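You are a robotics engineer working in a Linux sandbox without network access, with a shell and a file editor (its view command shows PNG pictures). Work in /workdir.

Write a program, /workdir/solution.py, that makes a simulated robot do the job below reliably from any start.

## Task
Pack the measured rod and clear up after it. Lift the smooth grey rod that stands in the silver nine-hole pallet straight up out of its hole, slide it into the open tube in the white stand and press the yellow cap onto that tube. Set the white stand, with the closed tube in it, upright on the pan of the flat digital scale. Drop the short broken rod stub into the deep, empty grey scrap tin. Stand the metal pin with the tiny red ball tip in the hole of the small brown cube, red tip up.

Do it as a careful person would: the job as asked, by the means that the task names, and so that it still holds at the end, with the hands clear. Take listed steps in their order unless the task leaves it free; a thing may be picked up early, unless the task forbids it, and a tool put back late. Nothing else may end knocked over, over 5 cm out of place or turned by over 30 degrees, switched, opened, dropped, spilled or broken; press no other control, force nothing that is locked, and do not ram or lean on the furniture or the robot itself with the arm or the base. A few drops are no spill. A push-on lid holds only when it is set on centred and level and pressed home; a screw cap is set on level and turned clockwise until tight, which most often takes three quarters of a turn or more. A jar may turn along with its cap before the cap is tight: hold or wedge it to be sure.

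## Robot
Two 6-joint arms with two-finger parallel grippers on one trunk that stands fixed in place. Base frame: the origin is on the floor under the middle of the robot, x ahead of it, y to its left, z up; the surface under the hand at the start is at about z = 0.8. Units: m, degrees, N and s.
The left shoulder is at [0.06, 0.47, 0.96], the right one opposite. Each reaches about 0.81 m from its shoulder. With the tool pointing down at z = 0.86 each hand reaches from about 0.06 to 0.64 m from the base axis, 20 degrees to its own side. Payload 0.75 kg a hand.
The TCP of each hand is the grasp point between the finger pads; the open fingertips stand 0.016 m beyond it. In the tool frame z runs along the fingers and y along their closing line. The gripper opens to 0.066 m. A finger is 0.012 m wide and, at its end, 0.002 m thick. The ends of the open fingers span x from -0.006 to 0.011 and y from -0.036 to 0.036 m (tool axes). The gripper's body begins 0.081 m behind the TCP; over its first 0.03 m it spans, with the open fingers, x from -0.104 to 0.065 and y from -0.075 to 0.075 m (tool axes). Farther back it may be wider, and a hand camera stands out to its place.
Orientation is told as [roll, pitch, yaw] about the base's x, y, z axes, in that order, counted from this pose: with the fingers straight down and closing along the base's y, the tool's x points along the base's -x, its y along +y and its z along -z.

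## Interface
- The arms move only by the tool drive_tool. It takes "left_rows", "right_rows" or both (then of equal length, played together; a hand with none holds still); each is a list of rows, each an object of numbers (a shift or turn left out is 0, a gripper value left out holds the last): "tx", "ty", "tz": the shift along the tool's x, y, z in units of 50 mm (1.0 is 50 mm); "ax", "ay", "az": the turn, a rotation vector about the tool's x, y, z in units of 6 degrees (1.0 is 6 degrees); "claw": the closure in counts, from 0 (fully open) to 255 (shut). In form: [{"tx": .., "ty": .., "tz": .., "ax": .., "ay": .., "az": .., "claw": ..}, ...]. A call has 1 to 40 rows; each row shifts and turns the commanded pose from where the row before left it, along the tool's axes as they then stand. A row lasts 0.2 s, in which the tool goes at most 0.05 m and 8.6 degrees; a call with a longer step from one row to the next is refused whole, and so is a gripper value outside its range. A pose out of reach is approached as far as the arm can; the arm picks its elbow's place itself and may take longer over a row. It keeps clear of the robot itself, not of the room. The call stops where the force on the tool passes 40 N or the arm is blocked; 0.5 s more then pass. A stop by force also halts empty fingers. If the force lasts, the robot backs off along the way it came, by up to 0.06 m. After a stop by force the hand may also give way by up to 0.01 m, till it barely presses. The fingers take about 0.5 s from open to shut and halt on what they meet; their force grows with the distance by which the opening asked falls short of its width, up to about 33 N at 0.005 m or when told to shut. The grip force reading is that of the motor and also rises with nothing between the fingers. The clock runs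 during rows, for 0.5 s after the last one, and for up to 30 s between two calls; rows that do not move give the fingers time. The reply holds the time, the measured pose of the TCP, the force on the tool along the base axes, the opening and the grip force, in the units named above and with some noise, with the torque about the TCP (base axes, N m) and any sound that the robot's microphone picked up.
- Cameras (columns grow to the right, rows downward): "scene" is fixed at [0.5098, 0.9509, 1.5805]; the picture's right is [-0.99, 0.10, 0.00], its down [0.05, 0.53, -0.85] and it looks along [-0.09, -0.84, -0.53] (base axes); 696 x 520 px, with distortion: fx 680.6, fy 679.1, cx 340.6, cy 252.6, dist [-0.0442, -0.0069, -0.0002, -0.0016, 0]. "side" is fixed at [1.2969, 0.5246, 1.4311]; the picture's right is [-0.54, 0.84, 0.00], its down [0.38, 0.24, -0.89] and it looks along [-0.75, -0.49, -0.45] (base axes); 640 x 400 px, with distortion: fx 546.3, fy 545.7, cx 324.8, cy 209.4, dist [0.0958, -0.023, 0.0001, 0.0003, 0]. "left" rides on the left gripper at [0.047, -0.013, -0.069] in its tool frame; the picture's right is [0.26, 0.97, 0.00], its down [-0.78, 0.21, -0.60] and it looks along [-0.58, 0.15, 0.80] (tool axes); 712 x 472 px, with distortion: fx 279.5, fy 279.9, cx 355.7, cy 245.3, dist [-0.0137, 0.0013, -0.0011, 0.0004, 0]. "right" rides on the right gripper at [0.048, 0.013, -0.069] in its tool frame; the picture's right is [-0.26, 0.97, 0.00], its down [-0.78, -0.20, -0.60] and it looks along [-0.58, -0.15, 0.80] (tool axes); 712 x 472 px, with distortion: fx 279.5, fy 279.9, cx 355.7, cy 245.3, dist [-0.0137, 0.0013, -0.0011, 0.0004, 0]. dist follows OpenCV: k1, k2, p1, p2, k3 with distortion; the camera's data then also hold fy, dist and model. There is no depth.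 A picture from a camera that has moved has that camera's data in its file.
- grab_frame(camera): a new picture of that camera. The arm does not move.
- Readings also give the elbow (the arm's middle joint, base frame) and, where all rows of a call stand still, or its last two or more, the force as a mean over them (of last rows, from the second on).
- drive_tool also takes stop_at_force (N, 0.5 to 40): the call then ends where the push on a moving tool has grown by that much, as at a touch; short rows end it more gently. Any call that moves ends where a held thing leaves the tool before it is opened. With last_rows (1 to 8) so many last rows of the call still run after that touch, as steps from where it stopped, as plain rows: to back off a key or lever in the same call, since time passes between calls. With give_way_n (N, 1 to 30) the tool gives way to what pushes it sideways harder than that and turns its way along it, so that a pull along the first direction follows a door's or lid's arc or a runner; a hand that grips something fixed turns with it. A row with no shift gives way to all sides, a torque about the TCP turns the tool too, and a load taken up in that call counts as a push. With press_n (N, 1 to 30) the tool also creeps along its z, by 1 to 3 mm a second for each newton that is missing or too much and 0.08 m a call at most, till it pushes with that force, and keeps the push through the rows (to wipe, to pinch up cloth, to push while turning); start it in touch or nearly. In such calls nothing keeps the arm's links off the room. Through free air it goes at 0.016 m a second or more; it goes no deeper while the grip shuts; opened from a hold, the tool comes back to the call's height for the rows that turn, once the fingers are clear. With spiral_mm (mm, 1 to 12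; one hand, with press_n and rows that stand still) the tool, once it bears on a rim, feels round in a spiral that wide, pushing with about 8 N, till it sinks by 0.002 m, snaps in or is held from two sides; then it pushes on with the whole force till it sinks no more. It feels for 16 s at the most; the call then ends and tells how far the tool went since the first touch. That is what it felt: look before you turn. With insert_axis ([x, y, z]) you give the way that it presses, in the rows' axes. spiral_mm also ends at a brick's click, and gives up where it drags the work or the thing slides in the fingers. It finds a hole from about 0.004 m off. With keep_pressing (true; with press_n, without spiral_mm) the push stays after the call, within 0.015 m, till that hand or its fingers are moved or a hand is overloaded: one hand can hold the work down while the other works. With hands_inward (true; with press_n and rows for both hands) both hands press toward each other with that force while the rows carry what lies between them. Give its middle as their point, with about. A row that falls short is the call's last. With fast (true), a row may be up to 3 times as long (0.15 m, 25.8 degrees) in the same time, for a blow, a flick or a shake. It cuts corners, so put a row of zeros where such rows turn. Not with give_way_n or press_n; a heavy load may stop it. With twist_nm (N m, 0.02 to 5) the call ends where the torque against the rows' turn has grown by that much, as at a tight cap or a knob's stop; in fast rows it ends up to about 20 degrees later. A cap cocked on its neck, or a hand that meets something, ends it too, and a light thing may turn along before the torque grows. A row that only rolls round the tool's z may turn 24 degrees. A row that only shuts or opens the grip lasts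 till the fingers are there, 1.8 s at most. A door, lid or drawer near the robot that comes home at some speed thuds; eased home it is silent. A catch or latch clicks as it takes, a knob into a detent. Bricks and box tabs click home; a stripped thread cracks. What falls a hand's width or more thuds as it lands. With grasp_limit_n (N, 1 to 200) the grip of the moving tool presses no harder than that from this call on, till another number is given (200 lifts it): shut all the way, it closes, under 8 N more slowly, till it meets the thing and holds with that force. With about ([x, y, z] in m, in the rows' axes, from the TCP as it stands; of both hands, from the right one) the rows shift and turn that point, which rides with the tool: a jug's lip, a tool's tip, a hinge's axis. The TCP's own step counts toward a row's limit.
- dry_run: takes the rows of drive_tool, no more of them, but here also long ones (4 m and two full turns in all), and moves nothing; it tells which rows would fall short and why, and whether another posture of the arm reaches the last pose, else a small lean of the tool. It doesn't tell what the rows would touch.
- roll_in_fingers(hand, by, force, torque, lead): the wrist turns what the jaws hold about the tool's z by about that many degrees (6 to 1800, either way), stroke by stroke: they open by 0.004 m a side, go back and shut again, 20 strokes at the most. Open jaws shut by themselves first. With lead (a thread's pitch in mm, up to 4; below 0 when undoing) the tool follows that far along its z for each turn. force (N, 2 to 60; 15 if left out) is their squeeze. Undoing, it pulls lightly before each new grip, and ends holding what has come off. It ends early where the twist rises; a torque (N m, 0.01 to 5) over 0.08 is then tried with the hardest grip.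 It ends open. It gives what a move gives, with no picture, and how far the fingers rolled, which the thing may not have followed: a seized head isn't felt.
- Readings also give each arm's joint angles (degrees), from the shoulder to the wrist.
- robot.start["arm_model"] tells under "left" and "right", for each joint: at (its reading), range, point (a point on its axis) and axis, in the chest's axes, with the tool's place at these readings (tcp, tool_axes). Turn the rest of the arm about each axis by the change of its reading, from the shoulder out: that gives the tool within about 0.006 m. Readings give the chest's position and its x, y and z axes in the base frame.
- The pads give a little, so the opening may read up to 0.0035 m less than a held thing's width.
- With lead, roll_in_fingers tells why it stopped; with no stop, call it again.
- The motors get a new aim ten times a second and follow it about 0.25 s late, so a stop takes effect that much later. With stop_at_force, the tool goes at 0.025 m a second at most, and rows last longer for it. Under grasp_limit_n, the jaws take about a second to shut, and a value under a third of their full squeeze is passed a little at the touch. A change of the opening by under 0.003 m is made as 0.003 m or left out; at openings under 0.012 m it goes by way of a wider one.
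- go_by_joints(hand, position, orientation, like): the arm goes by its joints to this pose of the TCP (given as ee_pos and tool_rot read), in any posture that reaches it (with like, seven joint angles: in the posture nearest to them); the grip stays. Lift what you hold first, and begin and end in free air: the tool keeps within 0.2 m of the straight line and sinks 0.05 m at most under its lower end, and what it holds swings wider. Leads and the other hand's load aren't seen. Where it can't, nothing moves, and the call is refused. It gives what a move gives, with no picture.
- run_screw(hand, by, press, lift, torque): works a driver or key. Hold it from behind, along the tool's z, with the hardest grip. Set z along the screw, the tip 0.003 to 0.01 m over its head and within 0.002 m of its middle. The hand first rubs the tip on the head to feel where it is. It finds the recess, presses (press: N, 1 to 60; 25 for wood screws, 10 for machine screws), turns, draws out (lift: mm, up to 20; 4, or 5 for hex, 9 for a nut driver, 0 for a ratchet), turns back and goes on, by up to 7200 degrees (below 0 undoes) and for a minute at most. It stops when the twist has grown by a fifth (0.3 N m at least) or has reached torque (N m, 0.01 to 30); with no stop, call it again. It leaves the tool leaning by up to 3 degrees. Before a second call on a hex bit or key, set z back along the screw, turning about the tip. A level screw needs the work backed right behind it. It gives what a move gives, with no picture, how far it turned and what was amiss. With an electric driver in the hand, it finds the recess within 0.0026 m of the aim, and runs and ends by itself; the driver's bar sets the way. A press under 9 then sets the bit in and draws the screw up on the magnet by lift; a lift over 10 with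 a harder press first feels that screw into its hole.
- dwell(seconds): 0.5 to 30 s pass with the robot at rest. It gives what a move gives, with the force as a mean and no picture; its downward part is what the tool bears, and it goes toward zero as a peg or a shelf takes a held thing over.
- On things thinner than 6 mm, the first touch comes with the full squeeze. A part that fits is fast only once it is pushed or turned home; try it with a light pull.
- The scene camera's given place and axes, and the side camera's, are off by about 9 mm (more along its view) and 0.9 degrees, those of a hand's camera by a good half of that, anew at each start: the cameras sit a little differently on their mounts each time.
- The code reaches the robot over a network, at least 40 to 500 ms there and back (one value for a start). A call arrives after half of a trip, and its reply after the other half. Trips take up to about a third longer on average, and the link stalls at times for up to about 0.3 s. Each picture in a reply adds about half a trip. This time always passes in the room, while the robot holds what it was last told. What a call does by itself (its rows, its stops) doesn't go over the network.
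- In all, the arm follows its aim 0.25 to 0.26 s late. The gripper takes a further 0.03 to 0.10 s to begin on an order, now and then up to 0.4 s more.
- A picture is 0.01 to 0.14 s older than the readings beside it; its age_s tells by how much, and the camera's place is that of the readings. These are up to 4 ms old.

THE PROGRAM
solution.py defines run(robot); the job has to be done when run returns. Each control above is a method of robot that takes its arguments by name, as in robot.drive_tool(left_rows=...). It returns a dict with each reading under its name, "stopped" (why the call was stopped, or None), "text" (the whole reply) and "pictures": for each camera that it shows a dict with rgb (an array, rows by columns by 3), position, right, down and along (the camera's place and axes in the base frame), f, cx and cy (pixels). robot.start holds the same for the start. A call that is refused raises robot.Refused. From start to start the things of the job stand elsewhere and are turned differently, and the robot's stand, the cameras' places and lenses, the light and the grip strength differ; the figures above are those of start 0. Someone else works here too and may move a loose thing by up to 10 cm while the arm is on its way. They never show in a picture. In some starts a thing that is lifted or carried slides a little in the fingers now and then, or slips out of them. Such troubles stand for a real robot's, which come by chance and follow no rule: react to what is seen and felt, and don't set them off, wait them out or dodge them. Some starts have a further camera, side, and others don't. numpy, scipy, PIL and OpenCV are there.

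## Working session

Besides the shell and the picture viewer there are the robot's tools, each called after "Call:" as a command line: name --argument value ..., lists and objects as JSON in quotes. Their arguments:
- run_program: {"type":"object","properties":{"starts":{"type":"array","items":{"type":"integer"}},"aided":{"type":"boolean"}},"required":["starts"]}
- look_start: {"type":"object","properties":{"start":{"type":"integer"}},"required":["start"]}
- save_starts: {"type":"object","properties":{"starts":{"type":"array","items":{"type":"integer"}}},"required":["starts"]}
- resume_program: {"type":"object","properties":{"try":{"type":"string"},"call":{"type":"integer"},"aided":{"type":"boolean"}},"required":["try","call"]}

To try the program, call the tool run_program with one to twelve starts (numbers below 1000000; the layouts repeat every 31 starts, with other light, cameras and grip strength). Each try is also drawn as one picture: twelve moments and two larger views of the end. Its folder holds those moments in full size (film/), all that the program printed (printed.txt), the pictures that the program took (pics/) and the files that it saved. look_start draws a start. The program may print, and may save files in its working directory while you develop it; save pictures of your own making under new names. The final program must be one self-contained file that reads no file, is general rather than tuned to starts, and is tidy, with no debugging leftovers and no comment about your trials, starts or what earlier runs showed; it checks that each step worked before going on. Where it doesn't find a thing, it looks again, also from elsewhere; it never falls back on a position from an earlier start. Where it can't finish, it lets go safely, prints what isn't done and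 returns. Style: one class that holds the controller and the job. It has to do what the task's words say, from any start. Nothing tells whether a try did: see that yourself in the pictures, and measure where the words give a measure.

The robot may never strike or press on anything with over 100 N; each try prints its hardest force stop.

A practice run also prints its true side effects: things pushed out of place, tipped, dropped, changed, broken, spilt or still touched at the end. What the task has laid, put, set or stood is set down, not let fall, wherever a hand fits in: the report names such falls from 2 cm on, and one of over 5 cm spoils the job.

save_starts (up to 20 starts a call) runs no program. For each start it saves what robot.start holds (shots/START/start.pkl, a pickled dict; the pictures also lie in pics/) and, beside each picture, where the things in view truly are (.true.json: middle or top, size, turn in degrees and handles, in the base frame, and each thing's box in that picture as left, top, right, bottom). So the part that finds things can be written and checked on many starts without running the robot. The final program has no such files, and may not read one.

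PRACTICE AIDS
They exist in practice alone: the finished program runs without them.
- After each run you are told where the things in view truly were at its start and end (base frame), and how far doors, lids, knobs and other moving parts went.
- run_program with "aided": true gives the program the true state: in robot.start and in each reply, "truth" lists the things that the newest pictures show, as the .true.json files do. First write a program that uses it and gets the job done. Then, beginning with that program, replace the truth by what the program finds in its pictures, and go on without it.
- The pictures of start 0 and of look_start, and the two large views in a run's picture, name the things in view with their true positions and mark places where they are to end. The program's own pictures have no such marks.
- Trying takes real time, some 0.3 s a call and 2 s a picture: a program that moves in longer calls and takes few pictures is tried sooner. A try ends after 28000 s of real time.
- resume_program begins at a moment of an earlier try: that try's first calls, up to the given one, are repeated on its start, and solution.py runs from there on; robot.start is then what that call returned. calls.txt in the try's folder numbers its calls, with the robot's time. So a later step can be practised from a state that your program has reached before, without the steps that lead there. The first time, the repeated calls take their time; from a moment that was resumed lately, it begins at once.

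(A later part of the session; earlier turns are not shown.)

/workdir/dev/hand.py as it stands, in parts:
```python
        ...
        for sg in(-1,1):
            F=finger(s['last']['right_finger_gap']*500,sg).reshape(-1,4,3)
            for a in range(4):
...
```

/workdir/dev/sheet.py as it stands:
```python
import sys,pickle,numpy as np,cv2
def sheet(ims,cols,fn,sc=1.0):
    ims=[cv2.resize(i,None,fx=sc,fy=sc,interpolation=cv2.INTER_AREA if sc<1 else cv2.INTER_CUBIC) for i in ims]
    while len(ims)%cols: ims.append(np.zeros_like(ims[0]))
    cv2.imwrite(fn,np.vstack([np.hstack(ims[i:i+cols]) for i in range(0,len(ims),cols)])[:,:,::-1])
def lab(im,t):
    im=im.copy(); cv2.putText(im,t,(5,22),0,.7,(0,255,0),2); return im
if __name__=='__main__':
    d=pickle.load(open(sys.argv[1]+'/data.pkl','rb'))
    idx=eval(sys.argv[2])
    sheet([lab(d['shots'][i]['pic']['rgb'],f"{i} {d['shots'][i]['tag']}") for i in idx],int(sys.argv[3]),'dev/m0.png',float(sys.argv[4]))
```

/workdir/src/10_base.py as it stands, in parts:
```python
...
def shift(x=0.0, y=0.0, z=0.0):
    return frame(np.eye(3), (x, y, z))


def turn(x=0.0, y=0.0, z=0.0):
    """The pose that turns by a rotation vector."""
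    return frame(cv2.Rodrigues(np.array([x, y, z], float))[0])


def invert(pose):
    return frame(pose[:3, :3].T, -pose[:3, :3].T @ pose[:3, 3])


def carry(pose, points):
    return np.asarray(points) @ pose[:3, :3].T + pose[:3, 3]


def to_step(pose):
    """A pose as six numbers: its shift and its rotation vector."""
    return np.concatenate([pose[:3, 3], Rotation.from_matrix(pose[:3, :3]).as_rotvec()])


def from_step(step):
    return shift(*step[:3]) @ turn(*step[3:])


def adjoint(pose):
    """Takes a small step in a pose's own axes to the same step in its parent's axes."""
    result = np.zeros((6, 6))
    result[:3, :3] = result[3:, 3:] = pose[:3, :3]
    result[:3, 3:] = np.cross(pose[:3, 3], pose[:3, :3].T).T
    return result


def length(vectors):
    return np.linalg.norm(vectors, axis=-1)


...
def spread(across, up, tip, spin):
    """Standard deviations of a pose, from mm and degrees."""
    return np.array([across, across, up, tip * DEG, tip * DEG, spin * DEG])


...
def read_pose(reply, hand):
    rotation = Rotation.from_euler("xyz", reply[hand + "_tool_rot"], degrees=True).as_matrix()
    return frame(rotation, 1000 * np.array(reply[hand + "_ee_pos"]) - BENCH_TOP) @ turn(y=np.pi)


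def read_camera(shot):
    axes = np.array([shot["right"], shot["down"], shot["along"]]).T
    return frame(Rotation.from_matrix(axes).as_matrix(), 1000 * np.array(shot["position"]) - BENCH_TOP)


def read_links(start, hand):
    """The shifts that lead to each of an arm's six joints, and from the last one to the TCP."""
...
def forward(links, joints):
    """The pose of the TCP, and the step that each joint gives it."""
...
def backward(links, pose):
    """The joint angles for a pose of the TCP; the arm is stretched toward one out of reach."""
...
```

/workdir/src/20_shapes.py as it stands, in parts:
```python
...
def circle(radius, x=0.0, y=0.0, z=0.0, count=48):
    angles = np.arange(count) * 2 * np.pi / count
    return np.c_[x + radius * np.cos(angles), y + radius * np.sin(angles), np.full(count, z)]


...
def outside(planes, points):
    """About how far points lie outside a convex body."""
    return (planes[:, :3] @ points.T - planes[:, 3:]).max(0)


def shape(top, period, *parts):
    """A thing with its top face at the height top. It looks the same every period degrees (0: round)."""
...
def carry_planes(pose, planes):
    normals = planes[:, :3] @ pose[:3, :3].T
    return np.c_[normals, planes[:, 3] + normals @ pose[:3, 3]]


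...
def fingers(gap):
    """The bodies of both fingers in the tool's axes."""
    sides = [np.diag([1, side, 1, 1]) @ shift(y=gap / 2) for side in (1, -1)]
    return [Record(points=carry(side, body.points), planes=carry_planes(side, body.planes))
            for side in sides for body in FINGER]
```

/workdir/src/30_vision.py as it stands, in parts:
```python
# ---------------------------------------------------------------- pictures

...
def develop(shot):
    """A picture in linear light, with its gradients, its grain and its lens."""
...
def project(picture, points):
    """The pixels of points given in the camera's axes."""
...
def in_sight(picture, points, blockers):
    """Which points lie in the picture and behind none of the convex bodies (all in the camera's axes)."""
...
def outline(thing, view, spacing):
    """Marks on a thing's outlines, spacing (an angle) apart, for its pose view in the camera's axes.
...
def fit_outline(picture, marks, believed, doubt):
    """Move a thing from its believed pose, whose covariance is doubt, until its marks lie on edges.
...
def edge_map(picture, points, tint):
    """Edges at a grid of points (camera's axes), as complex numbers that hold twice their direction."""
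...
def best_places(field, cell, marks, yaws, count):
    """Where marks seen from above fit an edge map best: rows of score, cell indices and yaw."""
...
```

```bash
cd /workdir && cat > src/40_model.py <<'E'
# ---------------------------------------------------------------- the job

OPEN = 66.0
PLAY = spread(0.3, 0.3, 0.07, 0.07)
WORK_AREA = np.array([[200, -580], [760, 420]])
LYING = turn(y=np.pi / 2)


class Packer:
    """The controller and the job."""

    def __init__(self, robot):
        self.robot = robot
        self.reply = robot.start
        self.links = {hand: read_links(robot.start, hand) for hand in HANDS}
        self.command = {hand: read_pose(robot.start, hand) for hand in HANDS}
        self.nodes = {}
        self.covariance = np.zeros((0, 0))
        for hand in HANDS:
            shoulder = shift(*self.links[hand][0])
            mount = invert(self.command[hand]) @ read_camera(robot.start["pictures"][hand])
            self.add_node(hand + " base", None, shoulder, spread(6, 4, 0.5, 0.5))
            self.add_node(hand + " arm", hand + " base", invert(shoulder), np.array([0.6, 0.6, 0.6, 2, 2, 2]) * DEG)
            self.nodes[hand + " arm"].joints = self.joints(hand)
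            self.add_node(hand, hand + " arm", np.eye(4), PLAY)
            self.add_node(hand + " camera", hand, mount, spread(3.5, 5, 0.5, 0.5))
        for name in SHAPES:
            self.add_node(name, None, np.eye(4), np.zeros(6))

    # ------------------------------------------------------------ the model

    def add_node(self, name, parent, pose, deviations):
        span = slice(len(self.covariance), len(self.covariance) + 6)
        self.nodes[name] = Record(parent=parent, pose=pose, span=span, known=False, joints=None, offsets=np.zeros(6))
        self.covariance = np.pad(self.covariance, (0, 6))
        self.covariance[span, span] = np.diag(deviations ** 2)

    def chain(self, name):
        """A node's pose over the bench, and the step that each unknown of the model gives it."""
        if name is None:
            return np.eye(4), np.zeros((6, len(self.covariance)))
        node = self.nodes[name]
        pose, steps = self.chain(node.parent)
        pose = pose @ node.pose
        steps[:, node.span] = adjoint(pose)
        if node.joints is not None:
            tool, by_joint = forward(self.links[name.split()[0]], node.joints + node.offsets)
            steps[:, node.span] @= by_joint
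            pose = pose @ tool
        return pose, steps

    def relative(self, origin, name):
        """The same for a node as seen from another one, with the steps in its own axes."""
        (base, base_steps), (pose, steps) = self.chain(origin), self.chain(name)
        return invert(base) @ pose, adjoint(invert(pose)) @ (steps - base_steps)

    def pose(self, name, origin=None):
        return self.relative(origin, name)[0]

    def known(self):
        return [name for name in SHAPES if self.nodes[name].known]

    def riders(self, name):
        """The known things that move with a node."""
        direct = [other for other in self.known() if self.nodes[other].parent == name]
        return direct + [rider for other in direct for rider in self.riders(other)]

    def put(self, name, parent, pose, deviations):
        """Begin anew with a thing, at a pose in its parent's axes."""
        node = self.nodes[name]
        node.parent, node.pose, node.known = parent, pose, True
        self.covariance[node.span] = self.covariance[:, node.span] = 0
        self.loosen(name, deviations)

    def forget(self, name):
        for lost in [name] + self.riders(name):
            self.nodes[lost].known = False

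    def loosen(self, name, deviations, about=None):
        """Allow for a thing having moved, in the axes of the pose about (else upright ones at its foot)."""
        pose, span = self.pose(name), self.nodes[name].span
        steps = adjoint(invert(pose) @ (shift(*pose[:3, 3]) if about is None else about)) * deviations
        self.covariance[span, span] += steps @ steps.T

    def attach(self, name, parent):
        """From now on a thing moves with another node."""
        node = self.nodes[name]
        change = np.eye(len(self.covariance))
        node.pose, change[node.span] = self.relative(parent, name)
        node.parent = parent
        self.covariance = change @ self.covariance @ change.T

    def assume(self, hand, joints):
        """Set an arm's readings. What was learnt about its play fades as the posture changes."""
        arm, play = self.nodes[hand + " arm"], self.nodes[hand]
        kept = np.exp(-length(joints - arm.joints) / (20 * DEG))
        arm.joints = joints
        play.pose = from_step(kept * to_step(play.pose))
        self.covariance[play.span] *= kept
        self.covariance[:, play.span] *= kept
        self.covariance[play.span, play.span] += (1 - kept ** 2) * np.diag(PLAY ** 2)

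    def correct(self, origin, name, fit):
        """Take in a measurement of a thing's pose as seen from another node (an iterated Kalman step)."""
        taken = np.zeros(len(self.covariance))
        for _ in range(3):
            view, steps = self.relative(origin, name)
            shared = self.covariance @ steps.T
            gain = shared @ np.linalg.inv(np.eye(6) + fit.weight @ steps @ shared)
            change = gain @ (fit.pull + fit.weight @ (to_step(invert(view) @ fit.view) + steps @ taken)) - taken
            taken += change
            for node in self.nodes.values():
                if node.joints is None:
                    node.pose = node.pose @ from_step(change[node.span])
                else:
                    node.offsets = node.offsets + change[node.span]
        self.covariance = self.covariance - gain @ fit.weight @ shared.T
        self.covariance = (self.covariance + self.covariance.T) / 2

    def snapshot(self):
        return copy.deepcopy((self.nodes, self.covariance))

    def restore(self, snapshot):
        self.nodes, self.covariance = copy.deepcopy(snapshot)

    # ------------------------------------------------------------ seeing

    def blockers(self, picture, name):
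        """The bodies that may hide a thing in a picture, as planes in the camera's axes."""
        camera = picture.hand + " camera"
        bodies = [(picture.hand, fingers(picture.gap), 1.5)]
        bodies += [(other, SHAPES[other].solids, 0.7) for other in self.known() if other != name]
        return [carry_planes(self.pose(owner, camera), part.planes + [0, 0, 0, margin])
                for owner, parts, margin in bodies for part in parts]

    def observe(self, picture, name):
        """Correct the model by where a picture shows a thing. Gives the match, or None if it can't be seen."""
        camera = picture.hand + " camera"
        self.assume(picture.hand, picture.joints)
        believed, steps = self.relative(camera, name)
        marks = outline(SHAPES[name], believed, 3 / picture.focal[0])
        seen = in_sight(picture, carry(believed, marks[:, :3]), self.blockers(picture, name))
        if seen.sum() < 12 or seen.mean() < 0.3:
            return None
        fit = fit_outline(picture, marks[seen], believed, steps @ self.covariance @ steps.T + FIT_SLACK)
        if fit.surprise > 40:
            return 0.0
        if fit.match >= MATCH:
            self.correct(camera, name, fit)
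        return fit.match

    def look(self, hand):
        """Take a picture and follow every known thing in it."""
        picture = develop(self.robot.grab_frame(camera=hand)["pictures"][hand])
        picture.hand, picture.joints, picture.gap = hand, self.joints(hand), self.gap(hand)
        picture.matches = {name: self.observe(picture, name) for name in self.known()}
        picture.seen = {name for name, match in picture.matches.items() if (match or 0) >= MATCH}
        return picture

    def bench_map(self, pictures, name, level, cell):
        """The pictures' edges, laid over one another on a level above the bench."""
        ticks = [np.arange(low, high, cell) for low, high in WORK_AREA.T]
        grid = np.stack(np.meshgrid(*ticks, level, indexing="ij"), -1)[:, :, 0]
        total, weights = 0, 0
        for picture in pictures:
            self.assume(picture.hand, picture.joints)
            camera = self.pose(picture.hand + " camera")
            points = carry(invert(camera), grid)
            coarse = points[2::4, 2::4]
            seen = in_sight(picture, coarse.reshape(-1, 3), self.blockers(picture, name)).reshape(coarse.shape[:2])
            steepness = (camera[2, 3] - level) / length(coarse)
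            weight = cv2.resize(seen * (steepness > 0.45) * steepness ** 2, grid.shape[1::-1])
            total = total + weight * edge_map(picture, points, SHAPES[name].parts[0].tint)
            weights = weights + weight
        return total / (weights + 0.3)

    def support(self, point):
        """The height of the surface under a point."""
        tops = [SHAPES[name].top for name in ("pallet", "stand", "scale") if self.nodes[name].known
                and outside(SHAPES[name].solids[0].planes, carry(invert(self.pose(name)), [[*point[:2], 14]]))[0] < 0]
        return max(tops, default=0.0)

    def guesses(self, pictures, name, rest, floor):
        """Poses at which a thing may rest on a level: rest turns it onto the side that is down."""
        thing = SHAPES[name]
        heights = carry(rest, thing.solids[0].points)[:, 2]
        lying = abs(rest[2, 2]) < 0.5
        rest = shift(-lying * thing.top / 2, 0, floor - min(heights.min(), 0)) @ rest
        level = floor + (thing.width / 2 if lying else thing.top)
        cell = 2.5 if thing.width > 30 else 1.5
        marks = outline(thing, turn(x=np.pi) @ shift(z=-5000) @ rest, cell / 5000)
        marks[:, :3], marks[:, 3:6] = carry(rest, marks[:, :3]), marks[:, 3:6] @ rest[:3, :3].T
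        yaws = np.arange(0, (360 if lying else thing.period) * DEG + 1e-6, 3 * cell / length(marks[:, :2]).max())
        poses = []
        for _, row, column, yaw in best_places(self.bench_map(pictures, name, level, cell), cell, marks, yaws, 60):
            place = WORK_AREA[0] + cell * np.array([row, column])
            if self.support(place) == floor:
                poses.append(shift(*place) @ turn(z=yaw) @ rest)
        return poses[:4]

    def choose(self, pictures, name, options):
        """Adopt the option (parent, pose, deviations) that the pictures bear out best, if any."""
        before = best = self.snapshot()
        most = 0.0
        for option in options:
            self.put(name, *option)
            matches = [match for picture in pictures if (match := self.observe(picture, name)) is not None]
            evidence = sum(matches) - 0.55 * len(matches) - 0.15
            if evidence > most:
                most, best = evidence, self.snapshot()
            self.restore(before)
        self.restore(best)
        return most > 0

    def joints(self, hand):
        return backward(self.links[hand], read_pose(self.reply, hand))

    def gap(self, hand):
        return 1000 * self.reply[hand + "_finger_gap"]
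E
cat > dev/build.sh <<'E'
#!/bin/sh
cd /workdir && cat src/*.py > job.py && python3 -c "import job"
E
chmod +x dev/build.sh && dev/build.sh
cat > dev/ov.py <<'E'
import sys; sys.path[:0]=['/workdir','/workdir/dev']
import job; from job import *
def overlay(P,pic,rgb,z=1,names=None):
    im=cv2.resize(rgb,None,fx=z,fy=z,interpolation=cv2.INTER_CUBIC) if z!=1 else rgb.copy()
    for n in names or P.known():
        v=P.pose(n,pic.hand+' camera'); m=outline(SHAPES[n],v,4/pic.focal[0]); X=carry(v,m[:,:3])
        if not len(X): continue
        k=in_sight(pic,X,P.blockers(pic,n)); q=getattr(pic,'matches',{}).get(n)
        col=(0,128,255) if q is None else (0,255,0) if q>=MATCH else (255,0,0)
        for u in (project(pic,X[k])+.5)*z-.5: cv2.circle(im,tuple(np.round(u).astype(int)),0 if z<2 else 1,col,-1)
    return im
NAMES=dict(pallet='aluminium rod pallet',stand='tube stand',tube='packing tube',cube='master pin stand',cap='tube cap',scale='flat digital scale',rod='carbide rod blank',stub='broken rod stub',tin='carbide scrap tin',pin='ruby tipped master pin')
MID=dict(pallet=33,stand=20,tube=50,cube=20,cap=14,scale=9,rod=50,stub=15,tin=38,pin=44)
def true_centres(tr):
    t={a['name']:a for a in tr or []}
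    return {n:1000*np.array(t[k]['centre'])-BENCH_TOP-[5*(n=='pallet'),0,0] for n,k in NAMES.items() if k in t}
def centre(P,n): return carry(P.pose(n),[0,0,MID[n]])
E
cat > dev/t1.py <<'E'
from ov import *
import pickle,time
from sheet import *
np.set_printoptions(precision=1,suppress=True,linewidth=200)
run=sys.argv[1]
d=pickle.load(open(f'/workdir/runs/004_start{run}/data.pkl','rb')); TC=true_centres(d['start']['truth'])
class R:
    start=d['start']
    def grab_frame(s,camera): return {'pictures':{camera:s.p}}
r=R(); P=Packer(r); ims=[]
I=np.eye(4)
for i,s in enumerate(d['shots']):
    t=time.time(); r.p=s['pic']; P.reply=s['last']; pic=P.look(s['h']); t1=time.time()-t
    for n in SHAPES:
        if P.nodes[n].known: continue
        if n=='tube': o=[('stand',I,spread(.7,.2,.5,1))]*P.nodes['stand'].known
        elif n=='rod': o=[('pallet',shift(x,y,44),spread(.4,.2,.5,1)) for x,y in PALLET_HOLES]*P.nodes['pallet'].known
        elif n=='pin': o=[(None,p,spread(3,.3,.3,3)) for p in P.guesses([pic],n,LYING,64)]
        else: o=[(None,p,spread(20,.2,.1,5)) for p in P.guesses([pic],n,I,0)]
        if P.choose([pic],n,o): print('   found',n,centre(P,n)-TC[n])
    print(i,s['tag'][:5],'%.2f %.1f'%(t1,time.time()-t),' '.join('%s %.2f'%(n,m) for n,m in pic.matches.items() if m is not None))
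    ims.append(lab(overlay(P,pic,s['pic']['rgb']),str(i)))
print({n:centre(P,n)-TC[n] for n in P.known()})
for h in HANDS:
    sd=np.sqrt(np.diag(P.covariance)); print(h,P.nodes[h+' arm'].offsets/DEG,P.nodes[h+' camera'].pose[:3,3],np.round(sd[P.nodes[h+' camera'].span]/[1,1,1,DEG,DEG,DEG],2).tolist())
sheet([ims[i] for i in eval(sys.argv[2])],2,'/workdir/dev/m0.png')
E
cd dev && OMP_NUM_THREADS=1 python3 t1.py 22 "0,1,6,12,27,30"
```

```text
Traceback (most recent call last):
  File "/workdir/dev/t1.py", line 19, in <module>
    else: o=[(None,p,spread(20,.2,.1,5)) for p in P.guesses([pic],n,I,0)]
                                                  ~~~~~~~~~^^^^^^^^^^^^^
  File "/workdir/job.py", line 657, in guesses
    rest = shift(-lying * thing.top / 2, 0, floor - min(heights.min(), 0)) @ rest
                 ^^^^^^
TypeError: The numpy boolean negative, the `-` operator, is not supported, use the `~` operator or the logical_not function instead.
```

View /workdir/dev/m0.png

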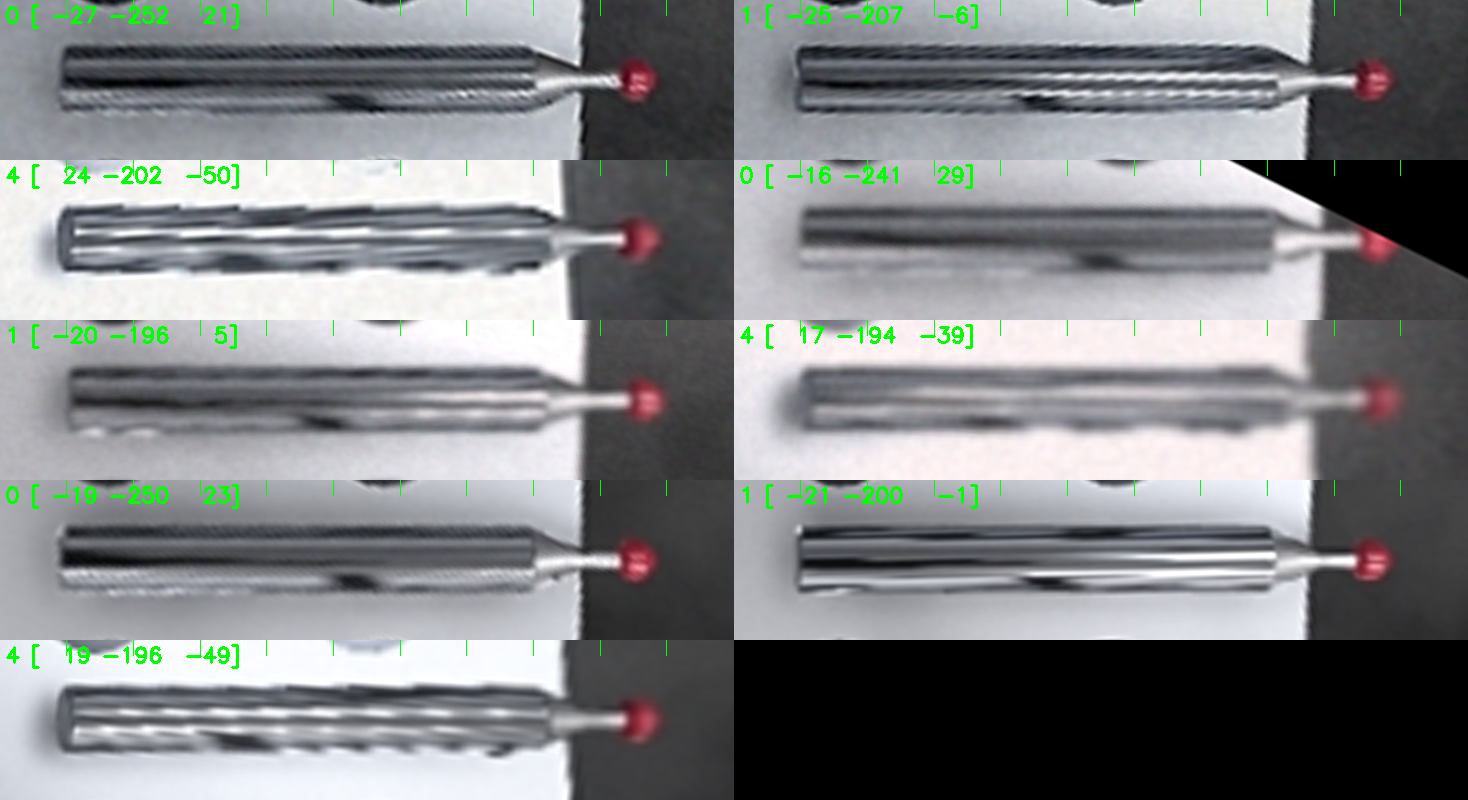

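```bash
cd /workdir && sed -i 's/shift(-lying \* thing.top \/ 2/shift(lying * -thing.top \/ 2/' src/40_model.py && dev/build.sh && cd dev && OMP_NUM_THREADS=1 python3 t1.py 22 "0,1,6,12,27,30"
```

```text
   found pallet [ 0.4 -1.  -0. ]
   found stand [ 0.8 -2.  -0. ]
   found tube [ 0.5 -2.  -0. ]
   found rod [-0.4 -1.3 -0.1]
   found pin [-0.9 14.4  0. ]
0 palle 0.02 1.5 
   found cap [ 0.8 14.7  0. ]
   found stub [ -38.8 -142.6   -0. ]
1 palle 0.08 0.8 pallet 0.95 rod 0.84 pin 0.90
   found scale [-2.6 15.8 -0. ]
2 palle 0.09 0.6 pallet 0.93 stand 0.93 tube 0.88 rod 0.78
   found cube [-2.4 13.2 -0.1]
3 palle 0.13 0.4 pallet 0.92 scale 1.00 stand 0.95 cap 0.97 tube 0.83 rod 0.75 pin 0.76 stub 0.55
4 palle 0.13 0.3 pallet 0.93 scale 1.00 stand 1.00 cube 0.92 cap 0.96 tube 0.80 rod 0.82 pin 0.94
5 palle 0.10 0.3 pallet 0.95 rod 0.88
6 palle 0.10 0.3 pallet 0.96 rod 0.94 pin 0.87
7 pin 0.10 0.3 pallet 1.00 rod 0.96 pin 1.00
8 pin 0.10 0.3 pallet 0.97 rod 0.87 pin 0.99
9 pin 0.10 0.3 pallet 1.00 rod 0.86 pin 0.96
10 rod 0.11 0.3 pallet 0.94 scale 0.92 stand 0.99 rod 0.87
11 tube 0.10 0.3 scale 0.98 stand 0.99 tube 0.88
12 tube 0.10 0.3 scale 0.83 stand 0.99 tube 0.91
13 tube 0.10 0.3 scale 1.00 stand 1.00 tube 0.97
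14 scale 0.09 0.1 scale 1.00
15 scale 0.08 0.1 scale 1.00
16 scale 0.08 0.2 scale 1.00
17 scale 0.09 0.2 scale 1.00
18 scale 0.09 0.1 scale 1.00
19 scale 0.09 0.2 scale 1.00
20 cap 0.12 0.3 pallet 0.94 scale 1.00 stand 1.00 cap 0.91 rod 0.81 pin 0.85 stub 0.12
21 cap 0.10 0.3 scale 1.00 cap 1.00 stub 0.67
22 cap 0.11 0.3 scale 0.97 stand 0.98 cube 1.00 cap 0.95 tube 0.95 stub 0.26
23 cube 0.12 0.3 pallet 0.94 scale 1.00 stand 0.97 cube 0.98 cap 0.95 tube 0.93 pin 0.77
24 cube 0.11 0.3 scale 1.00 stand 1.00 cube 0.97 cap 0.94 tube 0.96 pin 0.92
25 cube 0.11 0.3 pallet 0.96 scale 0.83 stand 0.99 tube 0.90 pin 0.87
26 all 0.09 0.3 scale 1.00 stand 1.00 tube 1.00
   found tin [ 2.4 17.7  0.2]
27 all 0.11 0.3 pallet 0.94 scale 1.00 stand 0.98 cap 0.93 tube 0.93 rod 0.88
28 all 0.15 0.1 scale 0.99 stand 1.00 cube 0.96 tin 0.91 cap 0.94 tube 0.92
29 all 0.14 0.1 scale 0.95 stand 0.98 cube 1.00 cap 0.94 tube 0.91 rod 0.67
30 stub 0.13 0.1 pallet 0.86 scale 0.96 stand 0.98 cap 0.97 tube 0.96 rod 0.77 pin 0.78
31 stub 0.13 0.1 scale 0.85 stand 1.00 cap 0.98 tube 0.92 pin 0.74
32 stub 0.13 0.1 scale 0.91 stand 1.00 cube 1.00 cap 0.95 tube 0.86 stub 0.56
33 tin 0.14 0.1 pallet 0.69 scale 0.97 stand 0.99 tin 0.92 tube 0.90 rod 0.71 pin 0.54
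34 tin 0.13 0.1 pallet 0.51 scale 0.93 stand 1.00 tin 0.89 cap 1.00 tube 0.78 pin 0.53
35 scale 0.11 0.1 scale 1.00 stand 1.00 pin 0.80
36 scale 0.11 0.1 scale 0.83 stand 1.00
37 scale 0.10 0.1 scale 0.84
38 scale 0.10 0.1 scale 0.83
39 scale 0.09 0.1 scale 0.84
40 scale 0.11 0.1 pallet 0.67 stand 1.00 tube 0.98 rod 0.91
{'pallet': array([ 3.3, 19.2,  0. ]), 'scale': array([ 1.8, 20. ,  0.2]), 'stand': array([ 2.3, 19.7, -0.1]), 'cube': array([ 2.6, 18.6, -0.4]), 'tin': array([ 0.7, 18.7, -0.2]), 'cap': array([ 2.1, 19. , -0.1]), 'tube': array([ 2.3, 19.5,  0.2]), 'rod': array([ 3. , 19.5, -0.5]), 'pin': array([ 2.7, 18.7,  0.1]), 'stub': array([ -35.8, -140.3,    0.8])}
right [ 0.3 -0.7 -0.2 -0.4  0.9 -0.2] [ 49.8  12.9 -69.1] [0.44, 0.21, 0.17, 0.03, 0.28, 0.38]
left [-0.1 -0.   0.1  2.1  0.1  4.1] [ 45.6 -11.6 -61.5] [0.88, 0.48, 0.49, 0.11, 0.26, 0.34]
```

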